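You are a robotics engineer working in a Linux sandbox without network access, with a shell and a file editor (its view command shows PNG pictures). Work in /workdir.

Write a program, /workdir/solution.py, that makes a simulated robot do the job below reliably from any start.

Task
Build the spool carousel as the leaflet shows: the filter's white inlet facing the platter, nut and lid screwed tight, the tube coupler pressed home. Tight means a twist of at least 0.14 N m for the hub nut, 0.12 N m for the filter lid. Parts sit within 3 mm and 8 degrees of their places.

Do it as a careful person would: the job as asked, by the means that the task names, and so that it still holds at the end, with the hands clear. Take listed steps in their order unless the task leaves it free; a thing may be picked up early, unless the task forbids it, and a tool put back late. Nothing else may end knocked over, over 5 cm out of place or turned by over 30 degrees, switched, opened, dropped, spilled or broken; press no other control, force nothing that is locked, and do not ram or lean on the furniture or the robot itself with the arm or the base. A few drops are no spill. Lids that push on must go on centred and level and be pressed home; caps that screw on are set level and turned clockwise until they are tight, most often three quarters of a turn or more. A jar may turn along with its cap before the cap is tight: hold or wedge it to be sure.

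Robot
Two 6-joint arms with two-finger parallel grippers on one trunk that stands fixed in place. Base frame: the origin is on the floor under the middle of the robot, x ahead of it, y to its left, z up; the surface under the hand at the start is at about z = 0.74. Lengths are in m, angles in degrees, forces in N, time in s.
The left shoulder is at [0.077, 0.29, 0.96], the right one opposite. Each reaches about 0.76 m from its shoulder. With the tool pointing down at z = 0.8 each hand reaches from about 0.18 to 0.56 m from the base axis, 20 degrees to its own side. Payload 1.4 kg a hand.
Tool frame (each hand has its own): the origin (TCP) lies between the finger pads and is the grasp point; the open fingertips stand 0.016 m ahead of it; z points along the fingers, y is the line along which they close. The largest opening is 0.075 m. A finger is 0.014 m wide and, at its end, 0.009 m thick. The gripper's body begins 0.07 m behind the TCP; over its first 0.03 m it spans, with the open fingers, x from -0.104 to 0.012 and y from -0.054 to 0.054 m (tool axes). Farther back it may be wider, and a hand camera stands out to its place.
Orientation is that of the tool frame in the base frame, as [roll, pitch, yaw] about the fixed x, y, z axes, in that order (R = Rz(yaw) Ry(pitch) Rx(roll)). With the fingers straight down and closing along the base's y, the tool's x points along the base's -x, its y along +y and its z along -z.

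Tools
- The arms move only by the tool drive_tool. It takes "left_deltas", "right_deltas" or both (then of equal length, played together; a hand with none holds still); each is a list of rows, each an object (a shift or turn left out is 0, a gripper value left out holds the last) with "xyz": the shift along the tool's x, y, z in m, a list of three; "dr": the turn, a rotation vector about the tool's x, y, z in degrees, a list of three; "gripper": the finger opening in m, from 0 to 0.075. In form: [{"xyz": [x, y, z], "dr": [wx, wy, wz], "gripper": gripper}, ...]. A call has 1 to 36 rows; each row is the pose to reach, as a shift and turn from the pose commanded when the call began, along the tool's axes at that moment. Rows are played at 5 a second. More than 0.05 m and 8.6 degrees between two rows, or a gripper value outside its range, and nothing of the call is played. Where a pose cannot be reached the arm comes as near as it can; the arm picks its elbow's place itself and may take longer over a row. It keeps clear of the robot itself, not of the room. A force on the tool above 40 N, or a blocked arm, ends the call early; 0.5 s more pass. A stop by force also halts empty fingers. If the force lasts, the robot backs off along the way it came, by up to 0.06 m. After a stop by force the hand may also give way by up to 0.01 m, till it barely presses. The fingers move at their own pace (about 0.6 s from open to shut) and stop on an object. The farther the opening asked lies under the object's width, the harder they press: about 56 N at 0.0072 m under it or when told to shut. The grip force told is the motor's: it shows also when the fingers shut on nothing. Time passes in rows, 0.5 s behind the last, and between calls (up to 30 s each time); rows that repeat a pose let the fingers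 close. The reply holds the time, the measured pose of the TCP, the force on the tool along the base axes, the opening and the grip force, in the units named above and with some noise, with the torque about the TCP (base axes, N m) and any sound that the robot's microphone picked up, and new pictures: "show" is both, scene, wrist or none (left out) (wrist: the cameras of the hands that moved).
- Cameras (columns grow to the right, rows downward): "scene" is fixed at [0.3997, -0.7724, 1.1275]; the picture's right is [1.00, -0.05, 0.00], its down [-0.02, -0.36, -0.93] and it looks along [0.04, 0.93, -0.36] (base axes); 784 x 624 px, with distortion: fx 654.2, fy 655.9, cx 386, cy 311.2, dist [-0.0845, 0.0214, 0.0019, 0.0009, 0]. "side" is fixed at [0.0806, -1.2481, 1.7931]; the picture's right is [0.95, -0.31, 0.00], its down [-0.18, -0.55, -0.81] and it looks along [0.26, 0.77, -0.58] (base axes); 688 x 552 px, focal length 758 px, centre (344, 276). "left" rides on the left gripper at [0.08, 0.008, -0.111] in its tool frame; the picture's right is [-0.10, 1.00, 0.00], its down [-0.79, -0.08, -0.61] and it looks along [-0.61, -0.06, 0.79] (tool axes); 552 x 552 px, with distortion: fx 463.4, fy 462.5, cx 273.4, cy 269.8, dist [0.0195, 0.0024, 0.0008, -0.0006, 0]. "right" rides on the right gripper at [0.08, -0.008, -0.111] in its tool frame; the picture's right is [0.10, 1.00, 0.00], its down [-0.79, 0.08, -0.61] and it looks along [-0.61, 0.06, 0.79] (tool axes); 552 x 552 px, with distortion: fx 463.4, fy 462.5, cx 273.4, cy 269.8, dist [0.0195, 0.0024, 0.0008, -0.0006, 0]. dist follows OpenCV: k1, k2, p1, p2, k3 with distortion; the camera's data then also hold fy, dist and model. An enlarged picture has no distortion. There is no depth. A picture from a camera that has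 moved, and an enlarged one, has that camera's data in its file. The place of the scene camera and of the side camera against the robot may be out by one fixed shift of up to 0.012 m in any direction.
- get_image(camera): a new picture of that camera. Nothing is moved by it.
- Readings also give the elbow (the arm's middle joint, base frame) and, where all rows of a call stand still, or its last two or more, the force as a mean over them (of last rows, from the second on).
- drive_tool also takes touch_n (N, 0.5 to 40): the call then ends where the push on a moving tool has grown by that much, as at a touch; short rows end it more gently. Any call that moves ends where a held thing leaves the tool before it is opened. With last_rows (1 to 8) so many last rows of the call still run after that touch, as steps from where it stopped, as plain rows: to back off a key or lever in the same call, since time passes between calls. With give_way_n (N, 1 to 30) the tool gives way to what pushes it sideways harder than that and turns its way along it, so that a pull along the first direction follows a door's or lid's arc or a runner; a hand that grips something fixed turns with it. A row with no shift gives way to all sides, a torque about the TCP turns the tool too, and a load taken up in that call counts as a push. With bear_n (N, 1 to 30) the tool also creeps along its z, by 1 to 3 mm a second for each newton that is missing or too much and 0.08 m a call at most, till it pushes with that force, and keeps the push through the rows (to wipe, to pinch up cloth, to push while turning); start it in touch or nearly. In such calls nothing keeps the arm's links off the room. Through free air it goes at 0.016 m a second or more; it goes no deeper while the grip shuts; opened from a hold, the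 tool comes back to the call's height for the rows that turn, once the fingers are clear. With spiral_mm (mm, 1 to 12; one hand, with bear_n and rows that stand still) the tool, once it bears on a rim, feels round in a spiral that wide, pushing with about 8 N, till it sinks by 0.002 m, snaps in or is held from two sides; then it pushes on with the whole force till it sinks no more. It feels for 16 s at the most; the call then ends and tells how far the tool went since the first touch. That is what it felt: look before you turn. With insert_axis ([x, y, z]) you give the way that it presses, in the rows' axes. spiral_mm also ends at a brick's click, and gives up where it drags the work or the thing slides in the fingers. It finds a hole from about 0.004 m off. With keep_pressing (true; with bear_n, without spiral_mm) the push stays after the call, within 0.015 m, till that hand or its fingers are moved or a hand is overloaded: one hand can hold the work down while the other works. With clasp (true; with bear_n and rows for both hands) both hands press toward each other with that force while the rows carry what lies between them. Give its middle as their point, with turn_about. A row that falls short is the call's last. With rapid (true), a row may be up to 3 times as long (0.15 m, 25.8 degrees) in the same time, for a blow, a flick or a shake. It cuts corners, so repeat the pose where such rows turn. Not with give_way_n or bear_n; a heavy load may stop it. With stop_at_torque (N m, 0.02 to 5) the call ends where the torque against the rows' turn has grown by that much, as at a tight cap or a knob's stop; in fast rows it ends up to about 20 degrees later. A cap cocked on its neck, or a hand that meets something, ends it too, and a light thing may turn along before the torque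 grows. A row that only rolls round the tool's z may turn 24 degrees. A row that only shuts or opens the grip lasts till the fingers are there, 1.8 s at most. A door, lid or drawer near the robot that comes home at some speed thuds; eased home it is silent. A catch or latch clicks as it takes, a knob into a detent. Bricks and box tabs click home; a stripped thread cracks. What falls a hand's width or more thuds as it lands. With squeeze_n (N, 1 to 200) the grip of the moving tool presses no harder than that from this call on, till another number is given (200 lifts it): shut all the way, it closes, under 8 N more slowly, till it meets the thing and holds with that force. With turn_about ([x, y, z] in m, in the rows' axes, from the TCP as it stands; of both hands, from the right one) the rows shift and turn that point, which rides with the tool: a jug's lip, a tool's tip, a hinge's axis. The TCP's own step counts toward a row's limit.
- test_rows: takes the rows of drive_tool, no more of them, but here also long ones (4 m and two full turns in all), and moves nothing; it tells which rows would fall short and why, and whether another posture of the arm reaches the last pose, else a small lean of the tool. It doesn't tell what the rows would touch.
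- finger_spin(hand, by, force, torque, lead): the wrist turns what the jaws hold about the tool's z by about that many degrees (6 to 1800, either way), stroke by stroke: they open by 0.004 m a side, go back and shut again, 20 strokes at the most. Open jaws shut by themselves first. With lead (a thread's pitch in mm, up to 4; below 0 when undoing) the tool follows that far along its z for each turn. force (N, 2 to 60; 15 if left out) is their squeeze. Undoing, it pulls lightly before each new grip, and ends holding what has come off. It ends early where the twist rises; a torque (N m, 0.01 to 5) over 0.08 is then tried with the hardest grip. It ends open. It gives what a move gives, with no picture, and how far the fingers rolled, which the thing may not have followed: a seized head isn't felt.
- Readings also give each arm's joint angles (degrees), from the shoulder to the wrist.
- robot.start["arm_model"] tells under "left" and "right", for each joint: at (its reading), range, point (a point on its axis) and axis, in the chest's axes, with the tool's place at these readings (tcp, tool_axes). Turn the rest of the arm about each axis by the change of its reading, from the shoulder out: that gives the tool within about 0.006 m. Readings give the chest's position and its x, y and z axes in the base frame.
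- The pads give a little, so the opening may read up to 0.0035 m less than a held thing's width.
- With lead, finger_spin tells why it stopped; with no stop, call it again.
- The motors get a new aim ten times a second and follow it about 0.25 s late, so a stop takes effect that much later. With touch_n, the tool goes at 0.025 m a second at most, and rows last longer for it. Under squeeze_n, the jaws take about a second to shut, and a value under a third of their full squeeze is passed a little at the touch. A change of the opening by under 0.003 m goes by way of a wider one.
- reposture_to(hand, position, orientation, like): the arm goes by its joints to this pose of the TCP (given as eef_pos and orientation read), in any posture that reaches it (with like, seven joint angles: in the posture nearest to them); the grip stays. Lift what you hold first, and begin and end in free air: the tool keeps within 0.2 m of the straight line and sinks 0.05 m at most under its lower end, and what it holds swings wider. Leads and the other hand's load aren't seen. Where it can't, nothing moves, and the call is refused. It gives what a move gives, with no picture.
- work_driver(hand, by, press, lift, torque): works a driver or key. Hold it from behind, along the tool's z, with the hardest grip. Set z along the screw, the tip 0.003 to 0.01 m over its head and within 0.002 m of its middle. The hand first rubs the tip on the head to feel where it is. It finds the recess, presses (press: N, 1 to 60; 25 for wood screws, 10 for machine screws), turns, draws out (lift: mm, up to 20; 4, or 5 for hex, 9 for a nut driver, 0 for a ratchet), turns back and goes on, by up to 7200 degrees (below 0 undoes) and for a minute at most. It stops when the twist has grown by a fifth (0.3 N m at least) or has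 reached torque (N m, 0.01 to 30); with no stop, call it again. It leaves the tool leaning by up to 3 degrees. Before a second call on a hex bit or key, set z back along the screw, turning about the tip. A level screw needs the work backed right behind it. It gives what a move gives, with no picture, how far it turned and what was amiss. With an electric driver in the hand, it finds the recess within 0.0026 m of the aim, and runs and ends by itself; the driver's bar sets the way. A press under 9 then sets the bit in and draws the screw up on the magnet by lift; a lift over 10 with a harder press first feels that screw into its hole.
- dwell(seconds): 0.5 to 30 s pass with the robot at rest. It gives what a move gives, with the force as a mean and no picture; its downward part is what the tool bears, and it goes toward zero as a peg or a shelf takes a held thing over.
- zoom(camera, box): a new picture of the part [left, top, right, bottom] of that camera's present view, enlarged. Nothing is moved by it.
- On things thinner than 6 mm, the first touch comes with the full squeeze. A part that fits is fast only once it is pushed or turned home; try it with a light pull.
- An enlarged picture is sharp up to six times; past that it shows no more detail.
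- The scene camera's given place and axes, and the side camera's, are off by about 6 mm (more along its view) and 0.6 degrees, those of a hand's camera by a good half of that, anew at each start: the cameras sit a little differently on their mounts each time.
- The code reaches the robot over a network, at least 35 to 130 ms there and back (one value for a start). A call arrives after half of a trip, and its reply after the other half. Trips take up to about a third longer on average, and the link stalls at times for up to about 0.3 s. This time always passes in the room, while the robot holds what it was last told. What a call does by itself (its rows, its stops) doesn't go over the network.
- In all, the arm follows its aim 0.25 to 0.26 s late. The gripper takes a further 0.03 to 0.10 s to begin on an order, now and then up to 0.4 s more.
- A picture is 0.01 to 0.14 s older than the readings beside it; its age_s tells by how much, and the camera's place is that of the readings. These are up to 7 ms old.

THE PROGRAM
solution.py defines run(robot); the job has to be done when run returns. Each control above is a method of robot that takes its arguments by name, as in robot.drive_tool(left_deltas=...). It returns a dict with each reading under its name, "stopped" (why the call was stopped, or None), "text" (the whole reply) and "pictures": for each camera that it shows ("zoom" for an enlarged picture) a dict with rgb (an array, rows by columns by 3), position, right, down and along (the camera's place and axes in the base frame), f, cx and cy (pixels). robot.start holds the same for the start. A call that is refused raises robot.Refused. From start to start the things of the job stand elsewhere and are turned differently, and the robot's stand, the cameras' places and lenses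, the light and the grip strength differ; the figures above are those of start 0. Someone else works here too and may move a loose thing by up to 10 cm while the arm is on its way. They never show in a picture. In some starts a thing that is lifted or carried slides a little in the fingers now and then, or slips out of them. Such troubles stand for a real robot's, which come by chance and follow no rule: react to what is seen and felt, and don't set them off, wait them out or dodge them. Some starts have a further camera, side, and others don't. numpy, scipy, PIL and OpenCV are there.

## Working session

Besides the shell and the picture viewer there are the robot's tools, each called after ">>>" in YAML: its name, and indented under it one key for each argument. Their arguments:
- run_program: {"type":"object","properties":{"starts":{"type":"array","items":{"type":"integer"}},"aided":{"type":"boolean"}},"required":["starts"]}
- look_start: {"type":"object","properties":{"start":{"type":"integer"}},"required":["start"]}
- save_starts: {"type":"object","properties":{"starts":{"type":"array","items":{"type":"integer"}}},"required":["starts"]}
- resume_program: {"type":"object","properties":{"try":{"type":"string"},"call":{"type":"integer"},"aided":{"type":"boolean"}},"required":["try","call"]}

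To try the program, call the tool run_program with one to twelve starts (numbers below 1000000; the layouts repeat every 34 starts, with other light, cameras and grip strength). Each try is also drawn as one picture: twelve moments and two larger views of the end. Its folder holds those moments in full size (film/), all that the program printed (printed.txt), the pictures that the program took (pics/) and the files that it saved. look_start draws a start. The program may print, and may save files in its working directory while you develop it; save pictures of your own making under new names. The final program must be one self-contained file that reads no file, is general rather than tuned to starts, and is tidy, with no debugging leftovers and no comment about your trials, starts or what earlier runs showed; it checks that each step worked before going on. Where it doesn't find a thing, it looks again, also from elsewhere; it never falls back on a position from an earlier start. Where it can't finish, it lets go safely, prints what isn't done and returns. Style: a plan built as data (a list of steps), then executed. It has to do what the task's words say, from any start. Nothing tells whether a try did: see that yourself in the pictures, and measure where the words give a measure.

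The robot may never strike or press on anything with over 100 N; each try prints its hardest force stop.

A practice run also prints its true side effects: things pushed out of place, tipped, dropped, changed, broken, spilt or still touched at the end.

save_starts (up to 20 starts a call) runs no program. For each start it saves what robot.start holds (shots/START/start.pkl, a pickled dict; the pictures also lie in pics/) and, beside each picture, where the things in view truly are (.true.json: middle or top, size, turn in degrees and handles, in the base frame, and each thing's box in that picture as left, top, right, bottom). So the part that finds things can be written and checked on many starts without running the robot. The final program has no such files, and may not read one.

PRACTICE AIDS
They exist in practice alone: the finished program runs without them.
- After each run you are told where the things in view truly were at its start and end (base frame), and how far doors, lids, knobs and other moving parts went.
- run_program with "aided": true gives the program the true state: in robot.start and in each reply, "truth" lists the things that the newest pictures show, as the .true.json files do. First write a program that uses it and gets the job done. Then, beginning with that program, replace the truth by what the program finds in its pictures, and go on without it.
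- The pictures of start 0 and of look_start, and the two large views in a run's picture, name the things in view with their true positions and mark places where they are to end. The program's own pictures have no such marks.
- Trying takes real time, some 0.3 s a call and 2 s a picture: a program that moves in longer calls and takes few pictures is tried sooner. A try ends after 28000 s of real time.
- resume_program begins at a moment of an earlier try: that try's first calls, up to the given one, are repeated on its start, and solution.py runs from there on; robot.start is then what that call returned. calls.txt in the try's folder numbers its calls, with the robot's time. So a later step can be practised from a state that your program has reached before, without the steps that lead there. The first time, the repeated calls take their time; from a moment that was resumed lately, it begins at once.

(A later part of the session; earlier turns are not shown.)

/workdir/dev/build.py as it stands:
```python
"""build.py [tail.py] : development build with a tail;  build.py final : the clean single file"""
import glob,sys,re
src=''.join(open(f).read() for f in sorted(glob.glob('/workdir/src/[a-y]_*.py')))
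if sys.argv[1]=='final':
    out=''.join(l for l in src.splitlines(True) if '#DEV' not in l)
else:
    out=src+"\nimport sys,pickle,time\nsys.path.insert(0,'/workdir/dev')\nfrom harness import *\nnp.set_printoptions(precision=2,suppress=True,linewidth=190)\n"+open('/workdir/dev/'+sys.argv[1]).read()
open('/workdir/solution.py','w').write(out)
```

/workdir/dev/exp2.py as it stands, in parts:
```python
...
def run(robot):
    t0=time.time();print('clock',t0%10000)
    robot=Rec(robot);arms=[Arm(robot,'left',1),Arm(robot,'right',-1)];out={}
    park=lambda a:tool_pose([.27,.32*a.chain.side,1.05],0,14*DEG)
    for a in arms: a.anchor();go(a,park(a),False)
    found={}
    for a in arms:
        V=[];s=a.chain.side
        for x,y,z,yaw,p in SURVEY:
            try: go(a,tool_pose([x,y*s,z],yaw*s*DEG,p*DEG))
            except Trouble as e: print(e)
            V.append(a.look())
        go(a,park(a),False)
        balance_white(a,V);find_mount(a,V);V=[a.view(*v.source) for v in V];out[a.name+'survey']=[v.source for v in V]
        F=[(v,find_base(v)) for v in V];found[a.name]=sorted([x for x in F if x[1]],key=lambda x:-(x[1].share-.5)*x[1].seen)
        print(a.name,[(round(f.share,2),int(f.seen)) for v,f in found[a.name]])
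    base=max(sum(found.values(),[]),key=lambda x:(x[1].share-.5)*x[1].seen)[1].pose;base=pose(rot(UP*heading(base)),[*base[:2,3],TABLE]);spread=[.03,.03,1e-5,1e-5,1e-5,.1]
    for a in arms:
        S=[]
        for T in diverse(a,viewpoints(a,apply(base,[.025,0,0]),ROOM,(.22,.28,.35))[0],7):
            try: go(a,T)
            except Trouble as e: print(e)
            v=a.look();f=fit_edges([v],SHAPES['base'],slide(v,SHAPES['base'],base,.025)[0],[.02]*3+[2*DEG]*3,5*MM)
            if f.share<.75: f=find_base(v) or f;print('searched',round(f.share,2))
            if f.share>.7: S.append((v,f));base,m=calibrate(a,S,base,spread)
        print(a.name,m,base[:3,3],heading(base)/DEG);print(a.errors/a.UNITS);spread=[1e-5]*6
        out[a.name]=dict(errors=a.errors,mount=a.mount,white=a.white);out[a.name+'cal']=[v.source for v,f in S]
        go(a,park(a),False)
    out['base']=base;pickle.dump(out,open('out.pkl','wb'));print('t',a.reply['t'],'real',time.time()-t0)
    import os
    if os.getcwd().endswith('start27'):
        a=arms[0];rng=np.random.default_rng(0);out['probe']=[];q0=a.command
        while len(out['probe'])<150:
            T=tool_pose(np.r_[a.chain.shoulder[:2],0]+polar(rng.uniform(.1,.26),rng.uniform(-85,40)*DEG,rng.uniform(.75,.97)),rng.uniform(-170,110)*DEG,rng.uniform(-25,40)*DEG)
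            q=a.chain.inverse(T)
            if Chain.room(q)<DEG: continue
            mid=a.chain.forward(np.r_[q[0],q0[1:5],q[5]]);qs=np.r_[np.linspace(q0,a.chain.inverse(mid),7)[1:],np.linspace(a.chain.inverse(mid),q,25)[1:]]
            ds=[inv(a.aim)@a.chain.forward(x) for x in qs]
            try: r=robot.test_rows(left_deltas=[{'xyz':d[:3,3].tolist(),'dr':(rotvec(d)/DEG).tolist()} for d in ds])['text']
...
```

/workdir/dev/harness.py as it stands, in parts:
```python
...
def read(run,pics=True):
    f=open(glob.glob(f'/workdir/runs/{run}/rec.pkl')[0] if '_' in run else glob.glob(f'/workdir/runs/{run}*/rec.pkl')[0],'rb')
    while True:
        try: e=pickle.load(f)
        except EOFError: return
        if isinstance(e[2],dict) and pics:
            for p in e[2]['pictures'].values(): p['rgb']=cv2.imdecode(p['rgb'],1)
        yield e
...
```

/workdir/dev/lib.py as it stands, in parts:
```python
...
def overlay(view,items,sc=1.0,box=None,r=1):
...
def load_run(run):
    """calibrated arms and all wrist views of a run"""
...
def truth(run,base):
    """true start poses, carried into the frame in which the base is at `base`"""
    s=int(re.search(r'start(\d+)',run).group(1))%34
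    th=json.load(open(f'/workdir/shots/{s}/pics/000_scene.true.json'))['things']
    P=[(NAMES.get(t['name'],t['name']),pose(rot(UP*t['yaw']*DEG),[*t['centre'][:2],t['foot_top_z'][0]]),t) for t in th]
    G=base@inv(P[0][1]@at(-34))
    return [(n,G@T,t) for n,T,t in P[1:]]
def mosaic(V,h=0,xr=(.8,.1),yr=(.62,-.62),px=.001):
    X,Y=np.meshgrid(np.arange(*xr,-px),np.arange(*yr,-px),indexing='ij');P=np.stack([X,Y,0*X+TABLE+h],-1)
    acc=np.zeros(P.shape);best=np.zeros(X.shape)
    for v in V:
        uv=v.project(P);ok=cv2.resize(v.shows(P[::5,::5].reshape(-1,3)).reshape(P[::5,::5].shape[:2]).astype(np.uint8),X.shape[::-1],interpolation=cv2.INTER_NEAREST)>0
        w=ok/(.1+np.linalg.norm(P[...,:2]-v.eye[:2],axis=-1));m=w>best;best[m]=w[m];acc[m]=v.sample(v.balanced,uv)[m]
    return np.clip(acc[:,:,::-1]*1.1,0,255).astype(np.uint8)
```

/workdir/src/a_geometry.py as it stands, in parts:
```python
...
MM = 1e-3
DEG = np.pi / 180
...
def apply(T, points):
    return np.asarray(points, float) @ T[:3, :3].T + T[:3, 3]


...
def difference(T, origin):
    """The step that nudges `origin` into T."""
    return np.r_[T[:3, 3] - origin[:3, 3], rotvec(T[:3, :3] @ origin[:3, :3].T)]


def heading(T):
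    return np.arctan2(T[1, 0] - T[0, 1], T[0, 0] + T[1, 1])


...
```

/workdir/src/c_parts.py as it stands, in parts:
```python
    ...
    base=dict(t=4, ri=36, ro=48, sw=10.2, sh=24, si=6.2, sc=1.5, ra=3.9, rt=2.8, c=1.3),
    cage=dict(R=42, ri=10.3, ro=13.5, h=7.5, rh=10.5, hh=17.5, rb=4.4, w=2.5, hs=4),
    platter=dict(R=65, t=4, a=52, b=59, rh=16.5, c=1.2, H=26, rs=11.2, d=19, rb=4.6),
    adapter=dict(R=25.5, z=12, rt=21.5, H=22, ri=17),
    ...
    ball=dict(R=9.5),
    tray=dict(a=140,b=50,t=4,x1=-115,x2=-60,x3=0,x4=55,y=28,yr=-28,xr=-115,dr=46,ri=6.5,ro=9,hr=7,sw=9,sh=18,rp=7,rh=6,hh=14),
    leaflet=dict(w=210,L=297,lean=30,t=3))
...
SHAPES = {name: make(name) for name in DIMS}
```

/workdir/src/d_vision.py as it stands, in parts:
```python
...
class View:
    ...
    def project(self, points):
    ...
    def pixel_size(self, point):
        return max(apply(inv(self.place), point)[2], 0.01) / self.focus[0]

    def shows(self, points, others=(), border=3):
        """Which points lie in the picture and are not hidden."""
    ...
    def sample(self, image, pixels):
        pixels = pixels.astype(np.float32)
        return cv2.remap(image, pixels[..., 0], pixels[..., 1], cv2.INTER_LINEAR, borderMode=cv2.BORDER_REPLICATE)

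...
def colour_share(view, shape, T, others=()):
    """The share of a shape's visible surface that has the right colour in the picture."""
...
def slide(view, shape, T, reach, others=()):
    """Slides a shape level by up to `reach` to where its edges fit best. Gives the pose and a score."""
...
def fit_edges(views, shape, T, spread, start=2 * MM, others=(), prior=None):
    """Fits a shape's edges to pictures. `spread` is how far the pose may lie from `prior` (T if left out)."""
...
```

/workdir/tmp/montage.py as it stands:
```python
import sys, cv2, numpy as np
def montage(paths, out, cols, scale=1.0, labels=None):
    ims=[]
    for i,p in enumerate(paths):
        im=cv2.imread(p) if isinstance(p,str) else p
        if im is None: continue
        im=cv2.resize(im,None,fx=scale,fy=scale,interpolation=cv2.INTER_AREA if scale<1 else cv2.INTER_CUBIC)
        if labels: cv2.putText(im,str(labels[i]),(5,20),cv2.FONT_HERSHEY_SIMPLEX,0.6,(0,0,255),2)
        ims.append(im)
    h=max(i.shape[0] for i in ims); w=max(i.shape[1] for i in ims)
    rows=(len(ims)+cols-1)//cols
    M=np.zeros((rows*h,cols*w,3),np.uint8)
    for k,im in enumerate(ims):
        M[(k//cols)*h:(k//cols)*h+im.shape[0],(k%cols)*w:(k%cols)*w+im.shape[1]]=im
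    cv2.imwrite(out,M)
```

View /workdir/tmp/a.png

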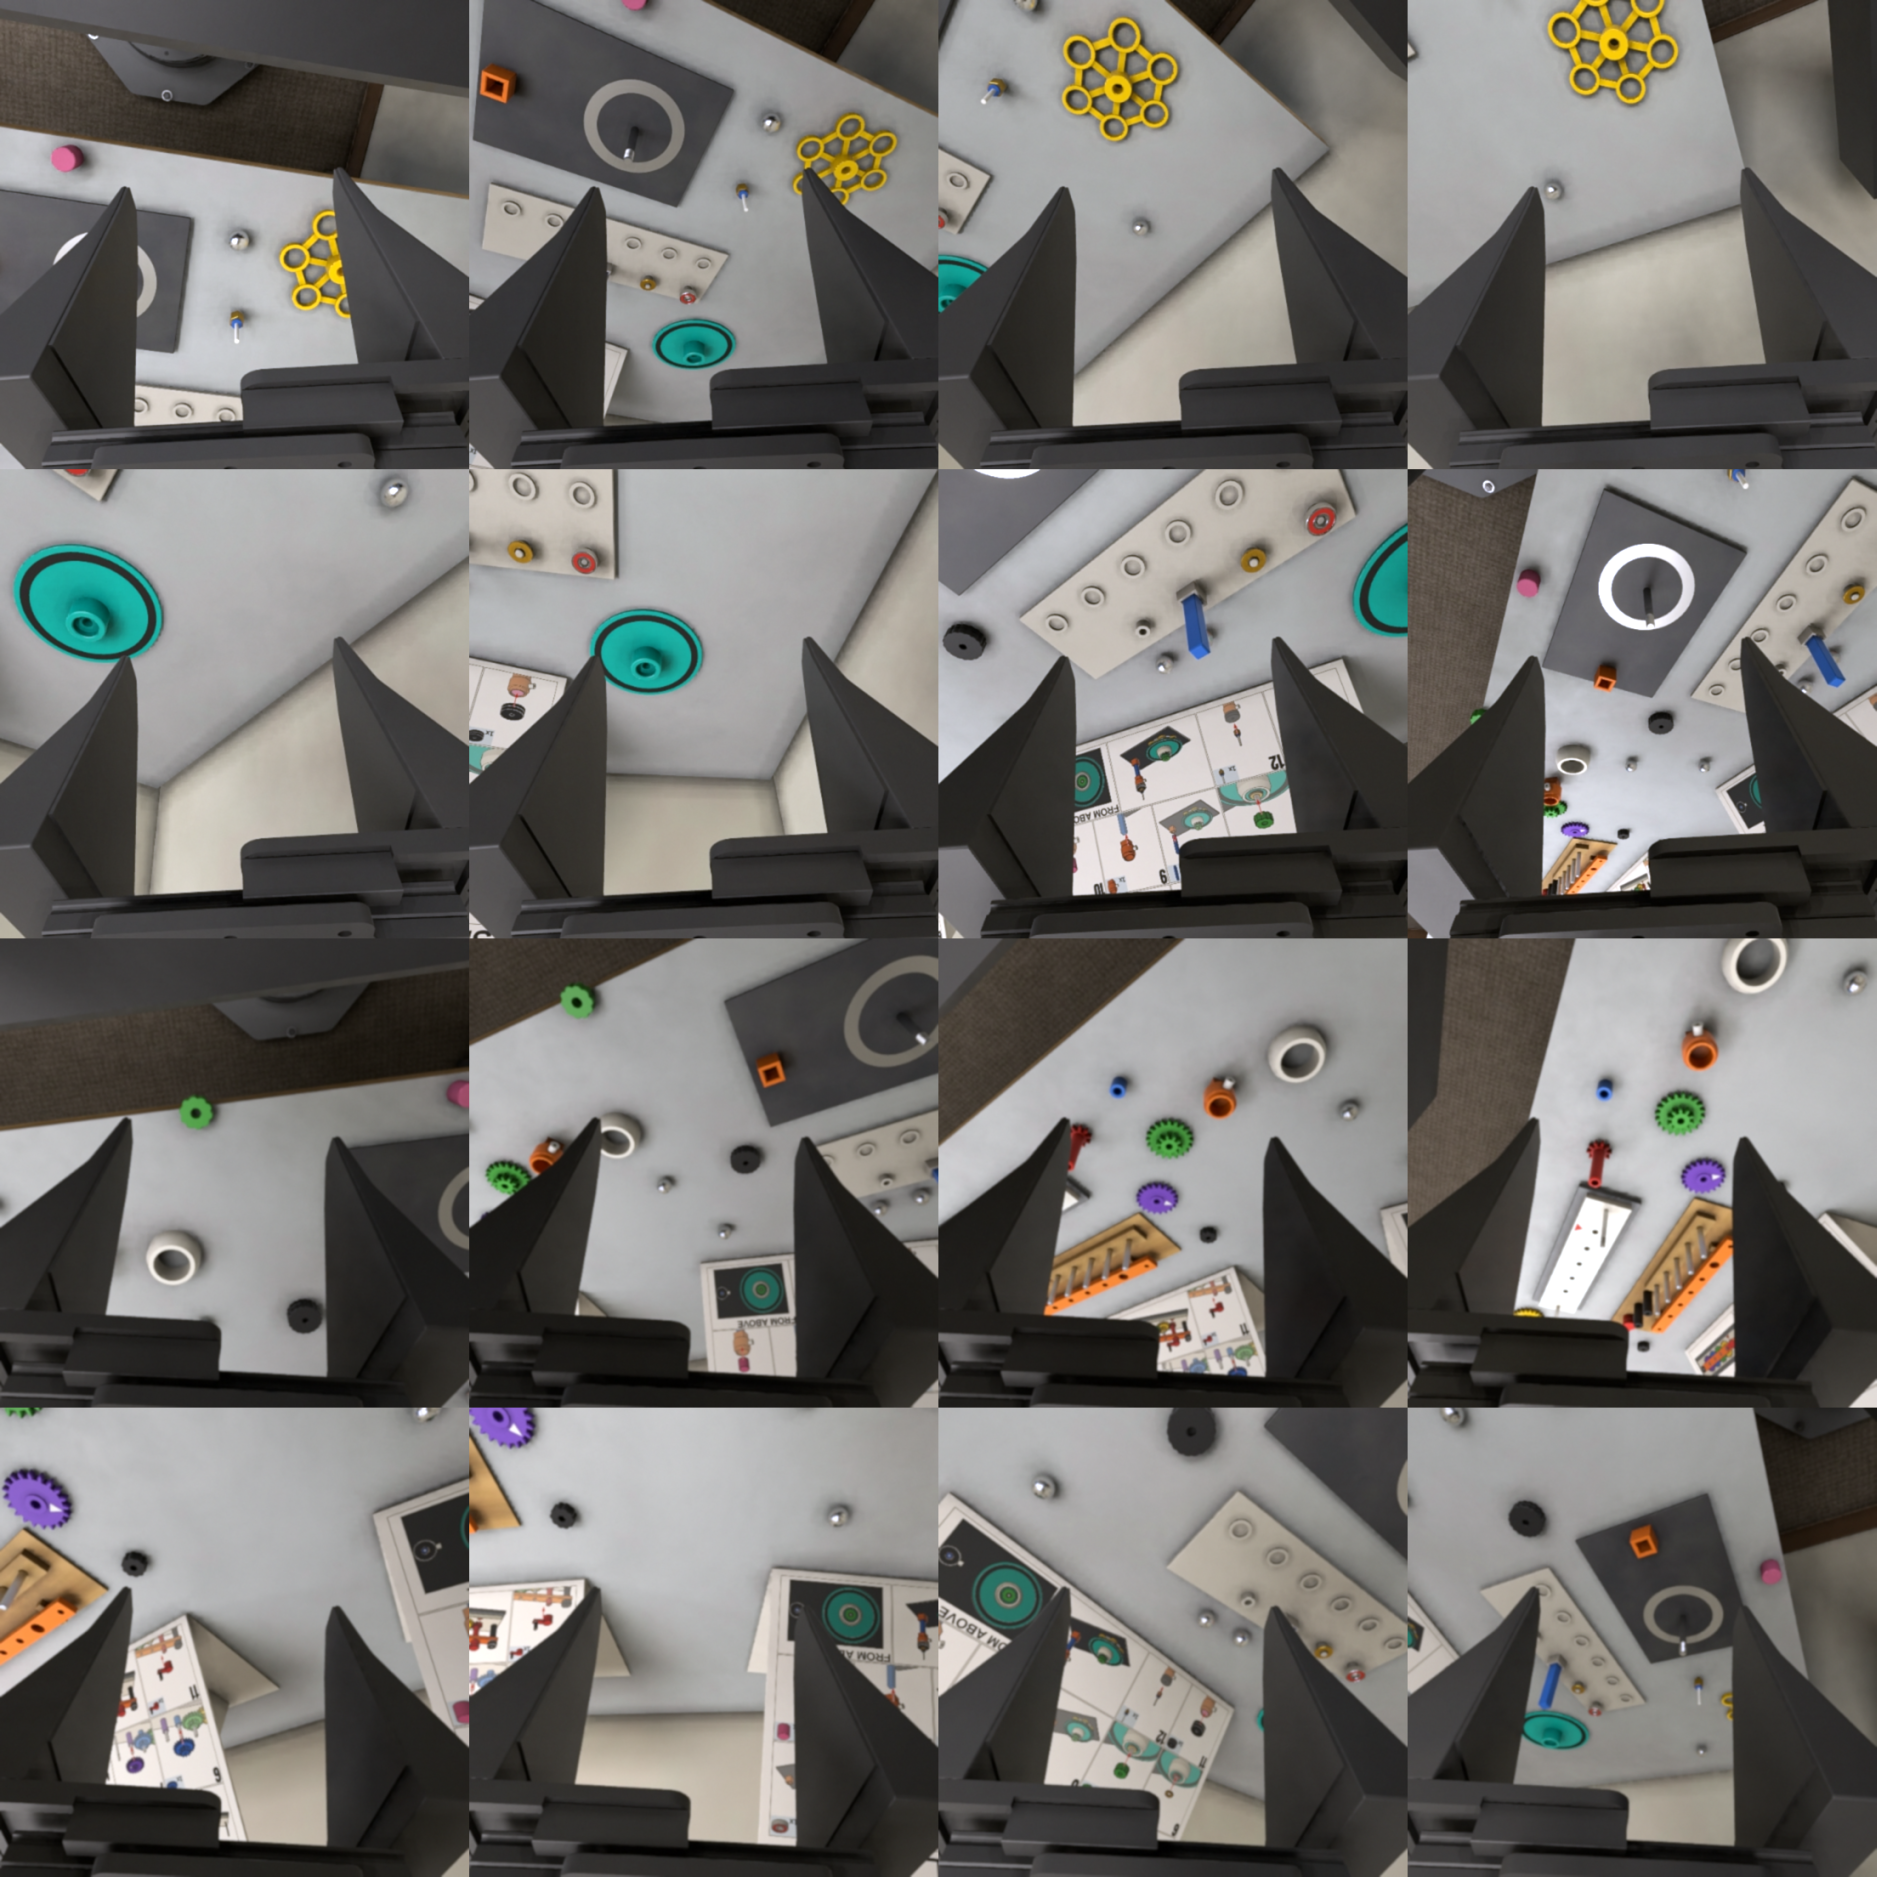

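```bash
cd /workdir && python3 - <<'E'
s=open('dev/exp2.py').read()
s=s[:s.index("    import os\n")]
s=s.replace("print('clock',t0%10000)","pass").replace("print(a.errors/a.UNITS);","").replace("print(a.name,m,base[:3,3],heading(base)/DEG)","print(a.name,m.round(1))")
s=s.replace("print(a.name,[(round(f.share,2),int(f.seen)) for v,f in found[a.name]])","print(a.name,' '.join('%.2f/%d'%(f.share,f.seen) for v,f in found[a.name]))")
open('dev/exp2.py','w').write(s)
p=open('src/c_parts.py').read()
p=p.replace("cage=dict(R=42, ri=10.3, ro=13.5, h=7.5, rh=10.5, hh=17.5, rb=4.4, w=2.5, hs=4)","cage=dict(R=42, ri=10, ro=13.4, h=5, rh=11, hh=17.5, rb=4.3, w=3, hs=3)")
p=p.replace("platter=dict(R=65, t=4, a=52, b=59, rh=16.5, c=1.2, H=26, rs=11.2, d=19, rb=4.6)","platter=dict(R=65, t=4.2, a=52, b=59.3, rh=16.8, c=1.2, H=26, rs=11.3, d=19, rb=4.6)")
p=p.replace("y=28,yr=-28,xr=-115,dr=46,ri=6.5,ro=9,hr=7,sw=9,sh=18,","y=27.5,yr=-27.3,xr=-115,dr=46,ri=7,ro=9,hr=6,sw=9,sh=18.5,")
open('src/c_parts.py','w').write(p)
E
python3 dev/build.py exp2.py; df -h /workdir | tail -1; du -sh runs/012_start1; (for i in $(seq 100); do free -m | sed -n 2p; uptime; sleep 5; done > tmp/mem.txt 2>&1 &)
```

```text
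/dev/vda        252G  2.2G   79G   3% /
50M	runs/012_start1
```

>>> run_program:
  starts: [0,2,3,4,5,6,7,8]

```text
start 0: the program ran to its end; ended at 130 s after 38 calls; force stops 0; side effects: none; picture: runs/013_start0/film.png
truly, at the start (base frame, m): carousel base middle [0.362, 0.027, 0.773], turned -102.0 degrees; ball cage middle [0.361, 0.257, 0.749], turned 53.0 degrees; steel ball middle [0.437, -0.074, 0.749], turned 51.0 degrees; steel ball middle [0.62, 0.096, 0.749], turned 14.0 degrees; steel ball middle [0.427, -0.2, 0.749], turned 163.0 degrees; steel ball middle [0.508, -0.128, 0.749], turned 3.0 degrees; steel ball middle [0.46, -0.238, 0.749], turned 173.0 degrees; steel ball middle [0.452, -0.148, 0.749], turned 20.0 degrees; spool platter middle [0.613, 0.307, 0.753], turned 22.0 degrees; ball bearing middle [0.566, 0.155, 0.759], turned -90.0 degrees; hub adapter middle [0.357, -0.157, 0.751], turned -115.0 degrees; brass washer middle [0.566, 0.1, 0.757], turned -90.0 degrees; filter post middle [0.566, 0.04, 0.786], turned -90.0 degrees; filter housing middle [0.262, -0.157, 0.759], turned -51.0 degrees; felt wiper middle [0.607, -0.2, 0.749], turned -146.0 degrees; hub nut middle [0.344, -0.291, 0.746], turned -155.0 degrees
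truly, at the end (base frame, m): carousel base middle [0.362, 0.027, 0.773], turned -102.0 degrees; ball cage middle [0.361, 0.257, 0.749], turned 53.0 degrees; steel ball middle [0.437, -0.074, 0.749], turned 51.0 degrees; steel ball middle [0.62, 0.096, 0.749], turned 14.0 degrees; steel ball middle [0.427, -0.2, 0.749], turned 163.0 degrees; steel ball middle [0.508, -0.128, 0.749], turned 3.0 degrees; steel ball middle [0.46, -0.238, 0.749], turned 173.0 degrees; steel ball middle [0.452, -0.148, 0.749], turned 20.0 degrees; spool platter middle [0.613, 0.307, 0.753], turned 22.0 degrees; ball bearing middle [0.566, 0.155, 0.759], turned -90.0 degrees; hub adapter middle [0.357, -0.157, 0.751], turned -115.0 degrees; brass washer middle [0.566, 0.1, 0.757], turned -90.0 degrees; filter post middle [0.566, 0.04, 0.786], turned -90.0 degrees; filter housing middle [0.262, -0.157, 0.759], turned -51.0 degrees; felt wiper middle [0.607, -0.2, 0.749], turned -146.0 degrees; hub nut middle [0.344, -0.291, 0.746], turned -155.0 degrees
left 0.87/552 0.71/192
right 0.82/543 0.86/414
left [0.8 0.6 0.6 1.7 0.7 0.8 0.9]
searched 0.7
searched 0.8
right [0.9 0.6 0.6 0.8 0.5 0.6]
t 129.7 real 196.34908366203308

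start 2: the program ran to its end; ended at 118 s after 38 calls; force stops 0; side effects: none; picture: runs/013_start2/film.png
truly, at the start (base frame, m): carousel base middle [0.377, 0.077, 0.773], turned 82.0 degrees; ball cage middle [0.372, 0.34, 0.749], turned -39.0 degrees; steel ball middle [0.614, -0.151, 0.749], turned -17.0 degrees; steel ball middle [0.622, -0.04, 0.749], turned -178.0 degrees; steel ball middle [0.61, 0.027, 0.749], turned -131.0 degrees; steel ball middle [0.446, -0.107, 0.749], turned -146.0 degrees; steel ball middle [0.337, -0.197, 0.749], turned 171.0 degrees; steel ball middle [0.492, 0.268, 0.749], turned -156.0 degrees; spool platter middle [0.627, 0.353, 0.753], turned -115.0 degrees; ball bearing middle [0.561, 0.141, 0.759], turned -92.0 degrees; hub adapter middle [0.315, -0.092, 0.751], turned -83.0 degrees; brass washer middle [0.559, 0.086, 0.757], turned -92.0 degrees; filter post middle [0.558, 0.026, 0.786], turned -92.0 degrees; filter housing middle [0.543, -0.166, 0.759], turned 65.0 degrees; felt wiper middle [0.621, -0.097, 0.749], turned -173.0 degrees; hub nut middle [0.264, -0.161, 0.746], turned -149.0 degrees
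truly, at the end (base frame, m): carousel base middle [0.377, 0.077, 0.773], turned 82.0 degrees; ball cage middle [0.372, 0.34, 0.749], turned -39.0 degrees; steel ball middle [0.614, -0.151, 0.749], turned -17.0 degrees; steel ball middle [0.622, -0.04, 0.749], turned -178.0 degrees; steel ball middle [0.61, 0.027, 0.749], turned -131.0 degrees; steel ball middle [0.446, -0.107, 0.749], turned -146.0 degrees; steel ball middle [0.337, -0.197, 0.749], turned 171.0 degrees; steel ball middle [0.492, 0.268, 0.749], turned -156.0 degrees; spool platter middle [0.627, 0.353, 0.753], turned -115.0 degrees; ball bearing middle [0.561, 0.141, 0.759], turned -92.0 degrees; hub adapter middle [0.315, -0.092, 0.751], turned -83.0 degrees; brass washer middle [0.559, 0.086, 0.757], turned -92.0 degrees; filter post middle [0.558, 0.026, 0.786], turned -92.0 degrees; filter housing middle [0.543, -0.166, 0.759], turned 65.0 degrees; felt wiper middle [0.621, -0.097, 0.749], turned -173.0 degrees; hub nut middle [0.264, -0.161, 0.746], turned -149.0 degrees
left 0.91/548 0.63/212
right 0.87/545
searched 0.59
left [0.9 0.7 0.8 0.7 1.1 0.9]
no clear way for the right arm
right [0.4 0.4 0.7 0.6 0.3 0.3 0.8]
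t 118.2 real 176.709237575531

start 3: the program ran to its end; ended at 129 s after 38 calls; force stops 0; side effects: none; picture: runs/013_start3/film.png
truly, at the start (base frame, m): carousel base middle [0.368, 0.1, 0.773], turned -87.0 degrees; ball cage middle [0.292, 0.416, 0.749], turned -137.0 degrees; steel ball middle [0.528, 0.087, 0.755], turned -41.0 degrees; steel ball middle [0.55, -0.024, 0.749], turned 157.0 degrees; steel ball middle [0.444, -0.17, 0.749], turned 165.0 degrees; steel ball middle [0.419, -0.04, 0.749], turned -122.0 degrees; steel ball middle [0.259, -0.107, 0.749], turned -74.0 degrees; steel ball middle [0.482, 0.075, 0.755], turned -147.0 degrees; spool platter middle [0.47, 0.466, 0.753], turned -9.0 degrees; ball bearing middle [0.55, 0.264, 0.759], turned -90.0 degrees; hub adapter middle [0.425, -0.108, 0.751], turned 90.0 degrees; brass washer middle [0.55, 0.209, 0.757], turned -90.0 degrees; filter post middle [0.55, 0.149, 0.786], turned -90.0 degrees; filter housing middle [0.319, -0.157, 0.759], turned 33.0 degrees; felt wiper middle [0.355, -0.094, 0.749], turned -8.0 degrees; hub nut middle [0.577, -0.109, 0.746], turned 1.0 degrees
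truly, at the end (base frame, m): carousel base middle [0.368, 0.1, 0.773], turned -87.0 degrees; ball cage middle [0.292, 0.416, 0.749], turned -137.0 degrees; steel ball middle [0.528, 0.087, 0.755], turned -41.0 degrees; steel ball middle [0.55, -0.024, 0.749], turned 157.0 degrees; steel ball middle [0.444, -0.17, 0.749], turned 165.0 degrees; steel ball middle [0.419, -0.04, 0.749], turned -122.0 degrees; steel ball middle [0.259, -0.107, 0.749], turned -74.0 degrees; steel ball middle [0.482, 0.075, 0.755], turned -147.0 degrees; spool platter middle [0.47, 0.466, 0.753], turned -9.0 degrees; ball bearing middle [0.55, 0.264, 0.759], turned -90.0 degrees; hub adapter middle [0.425, -0.108, 0.751], turned 90.0 degrees; brass washer middle [0.55, 0.209, 0.757], turned -90.0 degrees; filter post middle [0.55, 0.149, 0.786], turned -90.0 degrees; filter housing middle [0.319, -0.157, 0.759], turned 33.0 degrees; felt wiper middle [0.355, -0.094, 0.749], turned -8.0 degrees; hub nut middle [0.577, -0.109, 0.746], turned 1.0 degrees
left 0.82/552 0.86/470
right 0.70/499 0.78/229 0.73/170
left [0.5 0.5 0.4 0.7 0.6 0.5 1.3]
searched 0.65
searched 0.67
searched 0.67
searched 0.32
searched 0.26
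searched 0.68
searched 0.76
right [0.]
t 129.4 real 202.49154353141785

start 4: the program ran to its end; ended at 124 s after 38 calls; force stops 0; side effects: none; picture: runs/013_start4/film.png
truly, at the start (base frame, m): carousel base middle [0.38, 0.143, 0.773], turned -98.0 degrees; ball cage middle [0.329, 0.423, 0.749], turned 175.0 degrees; steel ball middle [0.63, 0.426, 0.749], turned -87.0 degrees; steel ball middle [0.553, 0.076, 0.755], turned -102.0 degrees; steel ball middle [0.568, -0.024, 0.749], turned -14.0 degrees; steel ball middle [0.639, -0.125, 0.749], turned -85.0 degrees; steel ball middle [0.298, 0.309, 0.749], turned 121.0 degrees; steel ball middle [0.422, -0.226, 0.749], turned 47.0 degrees; spool platter middle [0.487, 0.426, 0.753], turned -86.0 degrees; ball bearing middle [0.567, 0.28, 0.759], turned -82.0 degrees; hub adapter middle [0.318, -0.066, 0.751], turned -93.0 degrees; brass washer middle [0.575, 0.226, 0.757], turned -82.0 degrees; filter post middle [0.584, 0.167, 0.786], turned -82.0 degrees; filter housing middle [0.447, -0.04, 0.759], turned 42.0 degrees; felt wiper middle [0.312, -0.218, 0.749], turned 38.0 degrees; hub nut middle [0.476, -0.108, 0.746], turned 46.0 degrees
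truly, at the end (base frame, m): carousel base middle [0.38, 0.143, 0.773], turned -98.0 degrees; ball cage middle [0.329, 0.423, 0.749], turned 175.0 degrees; steel ball middle [0.63, 0.426, 0.749], turned -87.0 degrees; steel ball middle [0.553, 0.076, 0.755], turned -102.0 degrees; steel ball middle [0.568, -0.024, 0.749], turned -14.0 degrees; steel ball middle [0.639, -0.125, 0.749], turned -85.0 degrees; steel ball middle [0.298, 0.309, 0.749], turned 121.0 degrees; steel ball middle [0.422, -0.226, 0.749], turned 47.0 degrees; spool platter middle [0.487, 0.426, 0.753], turned -86.0 degrees; ball bearing middle [0.567, 0.28, 0.759], turned -82.0 degrees; hub adapter middle [0.318, -0.066, 0.751], turned -93.0 degrees; brass washer middle [0.575, 0.226, 0.757], turned -82.0 degrees; filter post middle [0.584, 0.167, 0.786], turned -82.0 degrees; filter housing middle [0.447, -0.04, 0.759], turned 42.0 degrees; felt wiper middle [0.312, -0.218, 0.749], turned 38.0 degrees; hub nut middle [0.476, -0.108, 0.746], turned 46.0 degrees
left 0.90/557 0.87/369
right 0.86/525 0.79/213
left [0.9 0.2 0.5 0.9 0.6 0.3 1. ]
searched 0.88
searched 0.86
right [0.7 1.3 0.9 1.5 1.  0.5 0.5]
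t 123.5 real 182.69054317474365

start 5: the program ran to its end; ended at 126 s after 38 calls; force stops 0; side effects: none; picture: runs/013_start5/film.png
truly, at the start (base frame, m): carousel base middle [0.362, 0.113, 0.773], turned 102.0 degrees; ball cage middle [0.354, 0.417, 0.749], turned -83.0 degrees; steel ball middle [0.353, 0.28, 0.749], turned 17.0 degrees; steel ball middle [0.629, 0.352, 0.749], turned -136.0 degrees; steel ball middle [0.541, -0.044, 0.749], turned -83.0 degrees; steel ball middle [0.469, 0.275, 0.749], turned -25.0 degrees; steel ball middle [0.388, -0.113, 0.749], turned -81.0 degrees; steel ball middle [0.519, -0.102, 0.749], turned 36.0 degrees; spool platter middle [0.5, 0.414, 0.753], turned -86.0 degrees; ball bearing middle [0.566, 0.255, 0.759], turned -90.0 degrees; hub adapter middle [0.302, -0.229, 0.751], turned 111.0 degrees; brass washer middle [0.566, 0.2, 0.757], turned -90.0 degrees; filter post middle [0.566, 0.14, 0.786], turned -90.0 degrees; filter housing middle [0.363, -0.055, 0.759], turned -163.0 degrees; felt wiper middle [0.309, -0.036, 0.749], turned 132.0 degrees; hub nut middle [0.541, -0.167, 0.746], turned -64.0 degrees
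truly, at the end (base frame, m): carousel base middle [0.362, 0.113, 0.773], turned 102.0 degrees; ball cage middle [0.354, 0.417, 0.749], turned -83.0 degrees; steel ball middle [0.353, 0.28, 0.749], turned 17.0 degrees; steel ball middle [0.629, 0.352, 0.749], turned -136.0 degrees; steel ball middle [0.541, -0.044, 0.749], turned -83.0 degrees; steel ball middle [0.469, 0.275, 0.749], turned -25.0 degrees; steel ball middle [0.388, -0.113, 0.749], turned -81.0 degrees; steel ball middle [0.519, -0.102, 0.749], turned 36.0 degrees; spool platter middle [0.5, 0.414, 0.753], turned -86.0 degrees; ball bearing middle [0.566, 0.255, 0.759], turned -90.0 degrees; hub adapter middle [0.302, -0.229, 0.751], turned 111.0 degrees; brass washer middle [0.566, 0.2, 0.757], turned -90.0 degrees; filter post middle [0.566, 0.14, 0.786], turned -90.0 degrees; filter housing middle [0.363, -0.055, 0.759], turned -163.0 degrees; felt wiper middle [0.309, -0.036, 0.749], turned 132.0 degrees; hub nut middle [0.541, -0.167, 0.746], turned -64.0 degrees
left 0.93/549 0.74/212
right 0.82/471
left [0.6 0.4 0.3 0.8 0.6 0.4 1.1]
right [0.7 1.2 0.5 0.5 0.7 1.  1.1]
t 126.2 real 185.62281560897827

start 6: the program ran to its end; ended at 127 s after 38 calls; force stops 0; side effects: none; picture: runs/013_start6/film.png
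truly, at the start (base frame, m): carousel base middle [0.302, 0.104, 0.773], turned -87.0 degrees; ball cage middle [0.278, 0.32, 0.749], turned 50.0 degrees; steel ball middle [0.586, 0.136, 0.749], turned -106.0 degrees; steel ball middle [0.511, -0.093, 0.749], turned -176.0 degrees; steel ball middle [0.551, 0.325, 0.749], turned -159.0 degrees; steel ball middle [0.565, -0.046, 0.749], turned 6.0 degrees; steel ball middle [0.386, -0.045, 0.749], turned 131.0 degrees; steel ball middle [0.238, -0.101, 0.749], turned 143.0 degrees; spool platter middle [0.442, 0.347, 0.753], turned -95.0 degrees; ball bearing middle [0.505, 0.201, 0.759], turned -92.0 degrees; hub adapter middle [0.581, -0.129, 0.751], turned -37.0 degrees; brass washer middle [0.503, 0.146, 0.757], turned -92.0 degrees; filter post middle [0.501, 0.086, 0.786], turned -92.0 degrees; filter housing middle [0.405, -0.102, 0.759], turned -64.0 degrees; felt wiper middle [0.327, -0.054, 0.749], turned 91.0 degrees; hub nut middle [0.417, -0.189, 0.746], turned -135.0 degrees
truly, at the end (base frame, m): carousel base middle [0.302, 0.104, 0.773], turned -87.0 degrees; ball cage middle [0.278, 0.32, 0.749], turned 50.0 degrees; steel ball middle [0.586, 0.136, 0.749], turned -106.0 degrees; steel ball middle [0.511, -0.093, 0.749], turned -176.0 degrees; steel ball middle [0.551, 0.325, 0.749], turned -159.0 degrees; steel ball middle [0.565, -0.046, 0.749], turned 6.0 degrees; steel ball middle [0.386, -0.045, 0.749], turned 131.0 degrees; steel ball middle [0.238, -0.101, 0.749], turned 143.0 degrees; spool platter middle [0.442, 0.347, 0.753], turned -95.0 degrees; ball bearing middle [0.505, 0.201, 0.759], turned -92.0 degrees; hub adapter middle [0.581, -0.129, 0.751], turned -37.0 degrees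; brass washer middle [0.503, 0.146, 0.757], turned -92.0 degrees; filter post middle [0.501, 0.086, 0.786], turned -92.0 degrees; filter housing middle [0.405, -0.102, 0.759], turned -64.0 degrees; felt wiper middle [0.327, -0.054, 0.749], turned 91.0 degrees; hub nut middle [0.417, -0.189, 0.746], turned -135.0 degrees
left 0.87/549 0.85/259 0.66/208
right 0.81/395 0.80/217 0.79/203
left [1.1 0.3 0.5 0.6 0.9 0.7 0.5]
searched 0.68
searched 0.85
searched 0.68
right [0.9 0.3 0.4 0.7 0.8]
t 126.8 real 194.19283318519592

start 7: the program ran to its end; ended at 124 s after 38 calls; force stops 0; side effects: none; picture: runs/013_start7/film.png
truly, at the start (base frame, m): carousel base middle [0.311, 0.026, 0.773], turned -83.0 degrees; ball cage middle [0.297, 0.376, 0.749], turned -113.0 degrees; steel ball middle [0.586, 0.131, 0.749], turned -24.0 degrees; steel ball middle [0.574, -0.046, 0.749], turned -71.0 degrees; steel ball middle [0.571, 0.071, 0.749], turned 22.0 degrees; steel ball middle [0.357, -0.225, 0.749], turned -150.0 degrees; steel ball middle [0.433, -0.231, 0.749], turned 146.0 degrees; steel ball middle [0.424, -0.019, 0.749], turned -170.0 degrees; spool platter middle [0.486, 0.322, 0.753], turned 48.0 degrees; ball bearing middle [0.516, 0.155, 0.759], turned -90.0 degrees; hub adapter middle [0.244, -0.136, 0.751], turned -87.0 degrees; brass washer middle [0.516, 0.1, 0.757], turned -90.0 degrees; filter post middle [0.516, 0.04, 0.786], turned -90.0 degrees; filter housing middle [0.433, -0.285, 0.759], turned 140.0 degrees; felt wiper middle [0.356, 0.26, 0.75], turned 179.0 degrees; hub nut middle [0.333, -0.143, 0.746], turned 178.0 degrees
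truly, at the end (base frame, m): carousel base middle [0.311, 0.026, 0.773], turned -83.0 degrees; ball cage middle [0.297, 0.376, 0.749], turned -113.0 degrees; steel ball middle [0.586, 0.131, 0.749], turned -24.0 degrees; steel ball middle [0.574, -0.046, 0.749], turned -71.0 degrees; steel ball middle [0.571, 0.071, 0.749], turned 22.0 degrees; steel ball middle [0.357, -0.225, 0.749], turned -150.0 degrees; steel ball middle [0.433, -0.231, 0.749], turned 146.0 degrees; steel ball middle [0.424, -0.019, 0.749], turned -170.0 degrees; spool platter middle [0.486, 0.322, 0.753], turned 48.0 degrees; ball bearing middle [0.516, 0.155, 0.759], turned -90.0 degrees; hub adapter middle [0.244, -0.136, 0.751], turned -87.0 degrees; brass washer middle [0.516, 0.1, 0.757], turned -90.0 degrees; filter post middle [0.516, 0.04, 0.786], turned -90.0 degrees; filter housing middle [0.433, -0.285, 0.759], turned 140.0 degrees; felt wiper middle [0.356, 0.26, 0.75], turned 179.0 degrees; hub nut middle [0.333, -0.143, 0.746], turned 178.0 degrees
left 0.76/532 0.62/174
right 0.78/559 0.70/407
searched 0.66
left [0.7 0.2 0.5 0.6 1.2 0.4]
searched 0.74
searched 0.72
right [0.7 1.  0.7 0.8 1.1 0.8 0.8]
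t 124.5 real 188.7156229019165

start 8: the program ran to its end; ended at 122 s after 38 calls; force stops 0; side effects: none; picture: runs/013_start8/film.png
truly, at the start (base frame, m): carousel base middle [0.357, 0.153, 0.773], turned -110.0 degrees; ball cage middle [0.32, 0.443, 0.749], turned 171.0 degrees; steel ball middle [0.565, 0.317, 0.749], turned 95.0 degrees; steel ball middle [0.601, 0.103, 0.755], turned -33.0 degrees; steel ball middle [0.436, -0.102, 0.749], turned 64.0 degrees; steel ball middle [0.497, -0.08, 0.749], turned 19.0 degrees; steel ball middle [0.575, 0.029, 0.755], turned 66.0 degrees; steel ball middle [0.571, -0.172, 0.749], turned 36.0 degrees; spool platter middle [0.572, 0.446, 0.753], turned -66.0 degrees; ball bearing middle [0.581, 0.249, 0.759], turned -89.0 degrees; hub adapter middle [0.296, -0.157, 0.751], turned 154.0 degrees; brass washer middle [0.582, 0.194, 0.757], turned -89.0 degrees; filter post middle [0.583, 0.134, 0.786], turned -89.0 degrees; filter housing middle [0.345, -0.032, 0.759], turned 149.0 degrees; felt wiper middle [0.503, -0.178, 0.749], turned 31.0 degrees; hub nut middle [0.6, -0.05, 0.746], turned 62.0 degrees
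truly, at the end (base frame, m): carousel base middle [0.357, 0.153, 0.773], turned -110.0 degrees; ball cage middle [0.32, 0.443, 0.749], turned 171.0 degrees; steel ball middle [0.565, 0.317, 0.749], turned 95.0 degrees; steel ball middle [0.601, 0.103, 0.755], turned -33.0 degrees; steel ball middle [0.436, -0.102, 0.749], turned 64.0 degrees; steel ball middle [0.497, -0.08, 0.749], turned 19.0 degrees; steel ball middle [0.575, 0.029, 0.755], turned 66.0 degrees; steel ball middle [0.571, -0.172, 0.749], turned 36.0 degrees; spool platter middle [0.572, 0.446, 0.753], turned -66.0 degrees; ball bearing middle [0.581, 0.249, 0.759], turned -89.0 degrees; hub adapter middle [0.296, -0.157, 0.751], turned 154.0 degrees; brass washer middle [0.582, 0.194, 0.757], turned -89.0 degrees; filter post middle [0.583, 0.134, 0.786], turned -89.0 degrees; filter housing middle [0.345, -0.032, 0.759], turned 149.0 degrees; felt wiper middle [0.503, -0.178, 0.749], turned 31.0 degrees; hub nut middle [0.6, -0.05, 0.746], turned 62.0 degrees
left 0.88/551
right 0.70/383 0.80/199
searched 0.64
left [2.5 0.8 0.7 0.7 0.5 1. ]
searched 0.63
right [1.  0.4 0.5 0.5 0.6 0.4]
t 121.9 real 178.9867467880249
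```

```bash
cd /workdir; sort -k3 -n tmp/mem.txt | grep Mem | tail -1; grep load tmp/mem.txt | tail -30 | cut -d, -f3- | head -5; ls runs
```

```text
Mem:            3987        2256        1473          13         478        1731
  load average: 2.22, 0.70, 0.37
  load average: 2.76, 0.83, 0.42
  load average: 2.94, 0.90, 0.44
  load average: 2.78, 0.91, 0.44
  load average: 3.04, 0.99, 0.47
003_start0
004_start14
005_start0
006_start10
007_start10
008_start10
009_start10
010_start10
011_start10
012_start1
012_start23
012_start27
013_start0
013_start2
013_start3
013_start4
013_start5
013_start6
013_start7
013_start8
```

```bash
cd /workdir && cat > dev/an7.py <<'E'
from lib import *
out,A,V=load_run('013_start3')
ims=[]
for i,v in V.items():
    if i>29:
        T=slide(v,SHAPES['base'],out['base'],.025)[0];f=fit_edges([v],SHAPES['base'],T,[.02]*3+[2*DEG]*3,5*MM)
        print(i,f.share,f.seen,difference(f.pose,out['base'])/np.r_[[MM]*3,[DEG]*3],colour_share(v,SHAPES['base'],f.pose))
        ims.append(overlay(v,[(SHAPES['base'],f.pose)],1))
montage(ims[:6],'/workdir/tmp/a.png',3)
E
cd dev && python3 an7.py
```

```text
31 0.6660925977411036 555.4000000000001 [ 1.42  0.45 -0.31 -0.08 -0.11 -0.08] 0.8592964824120602
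32 0.700262141188289 541.6 [-0.31 -0.73 -1.72 -0.81 -0.69 -0.14] 0.8557213930348259
33 0.6612846769709044 553.4 [ 1.    0.85 -0.97 -0.3  -0.6  -0.04] 0.868020304568528
34 0.6832557155079342 542.6 [-0.11 -0.33 -0.71 -0.56 -0.19 -0.11] 0.8512820512820513
35 0.692235830603793 542.8000000000001 [ 1.65 -0.49  2.15 -0.08 -0.19 -0.23] 0.8484848484848485
36 0.668244679699249 523.2 [ 1.32  1.7   3.18  0.75 -0.43  0.01] 0.8605769230769231
37 0.7640206228350361 489.20000000000005 [-0.01  0.02  0.09  0.02  0.07  0.  ] 0.78
```

View /workdir/tmp/a.png

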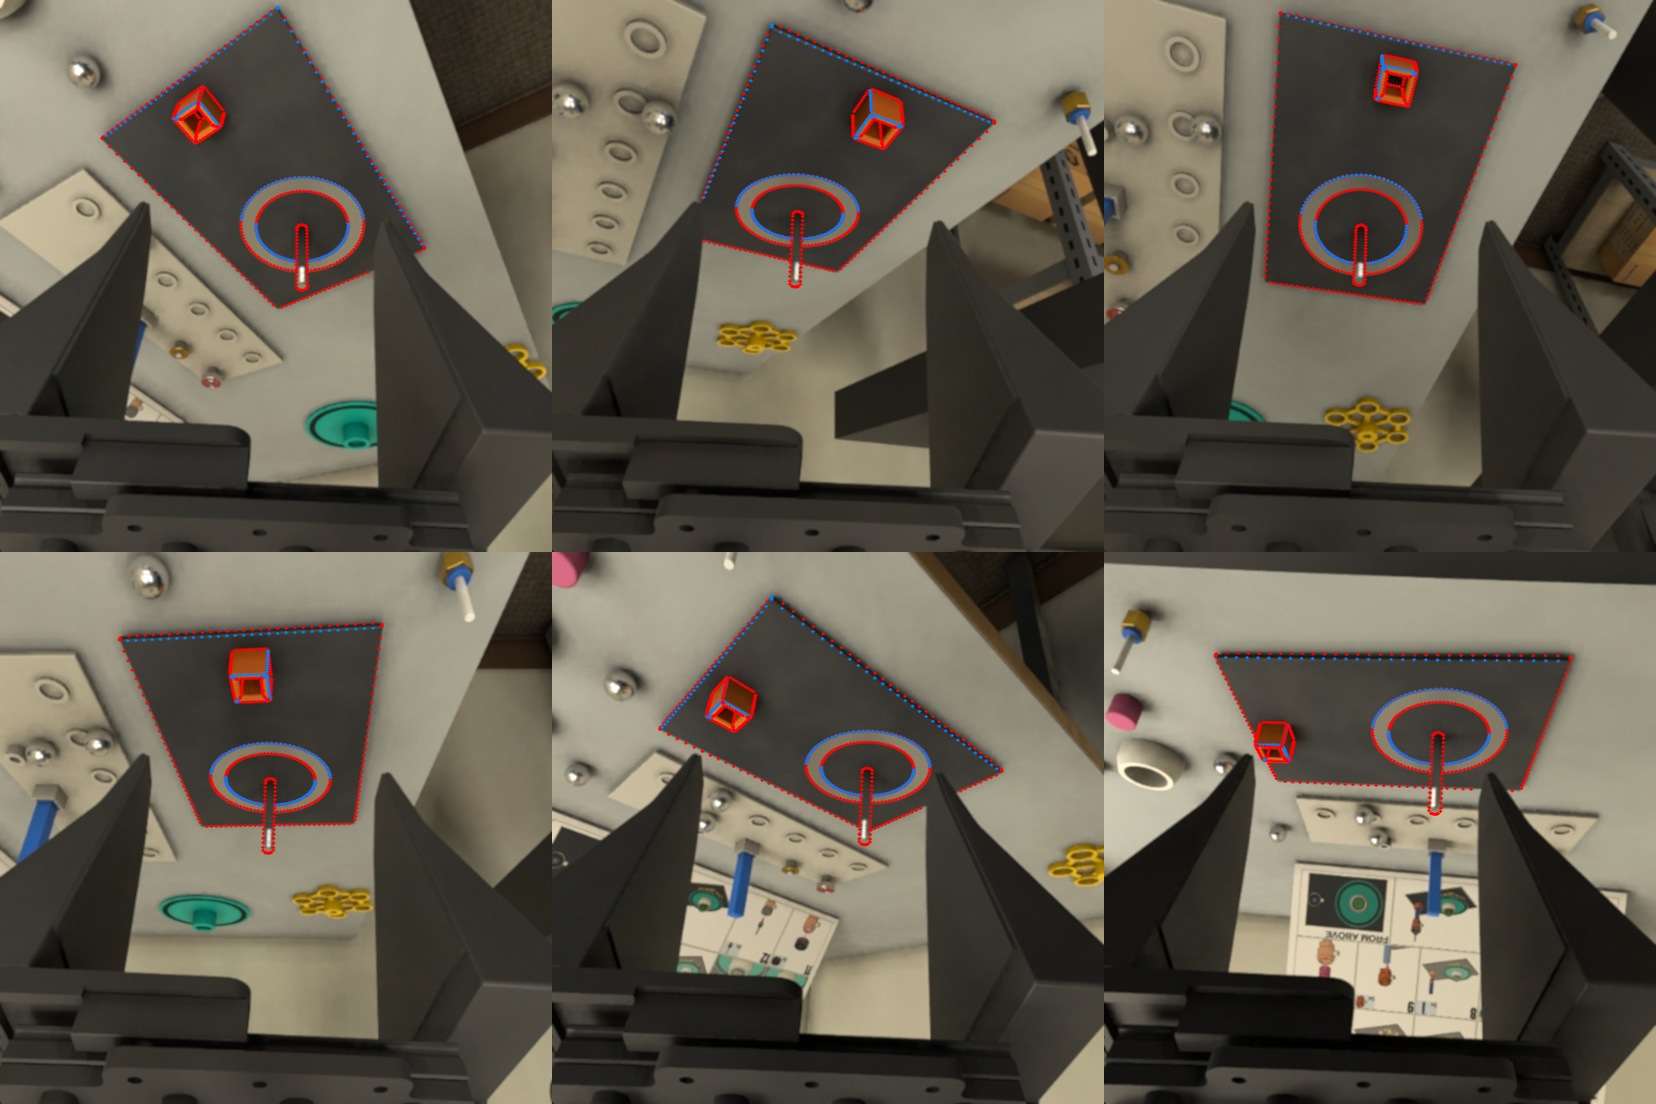

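```bash
cd /workdir && cat > dev/an8.py <<'E'
from lib import *
import itertools
rows=[];lv=[]
for run in ['013_start0','013_start3','013_start5','013_start7','013_start8','012_start27']:
    out,A,V=load_run(run);tr=truth(run,out['base']);S=[v for i,v in V.items() if i<22]
    ims=[]
    for n,T,t in tr:
        if n!='ball': continue
        c=apply(T,[0,0,.0095])
        for v in S:
            if v.shows(c[None]+[[0,0,0],[.012,0,0],[-.012,0,0],[0,.012,0],[0,-.012,0]]).all() and v.pixel_size(c)<.001:
                X,Y=np.meshgrid(np.linspace(.02,-.02,80),np.linspace(.02,-.02,80),indexing='ij');P=c+np.stack([X,Y,0*X],-1)
                ims.append(np.clip(v.sample(v.balanced,v.project(P))[:,:,::-1],0,255).astype(np.uint8))
    ims=(ims+[ims[0]*0]*20)[:20];rows.append(np.hstack(ims))
    lv.append(cv2.resize(mosaic(S),None,fx=.64,fy=.64,interpolation=cv2.INTER_AREA))
cv2.imwrite('/workdir/tmp/a.png',np.vstack(rows));montage(lv,'/workdir/tmp/b.png',2)
E
cd dev && python3 an8.py
```

```text
(no output)
```

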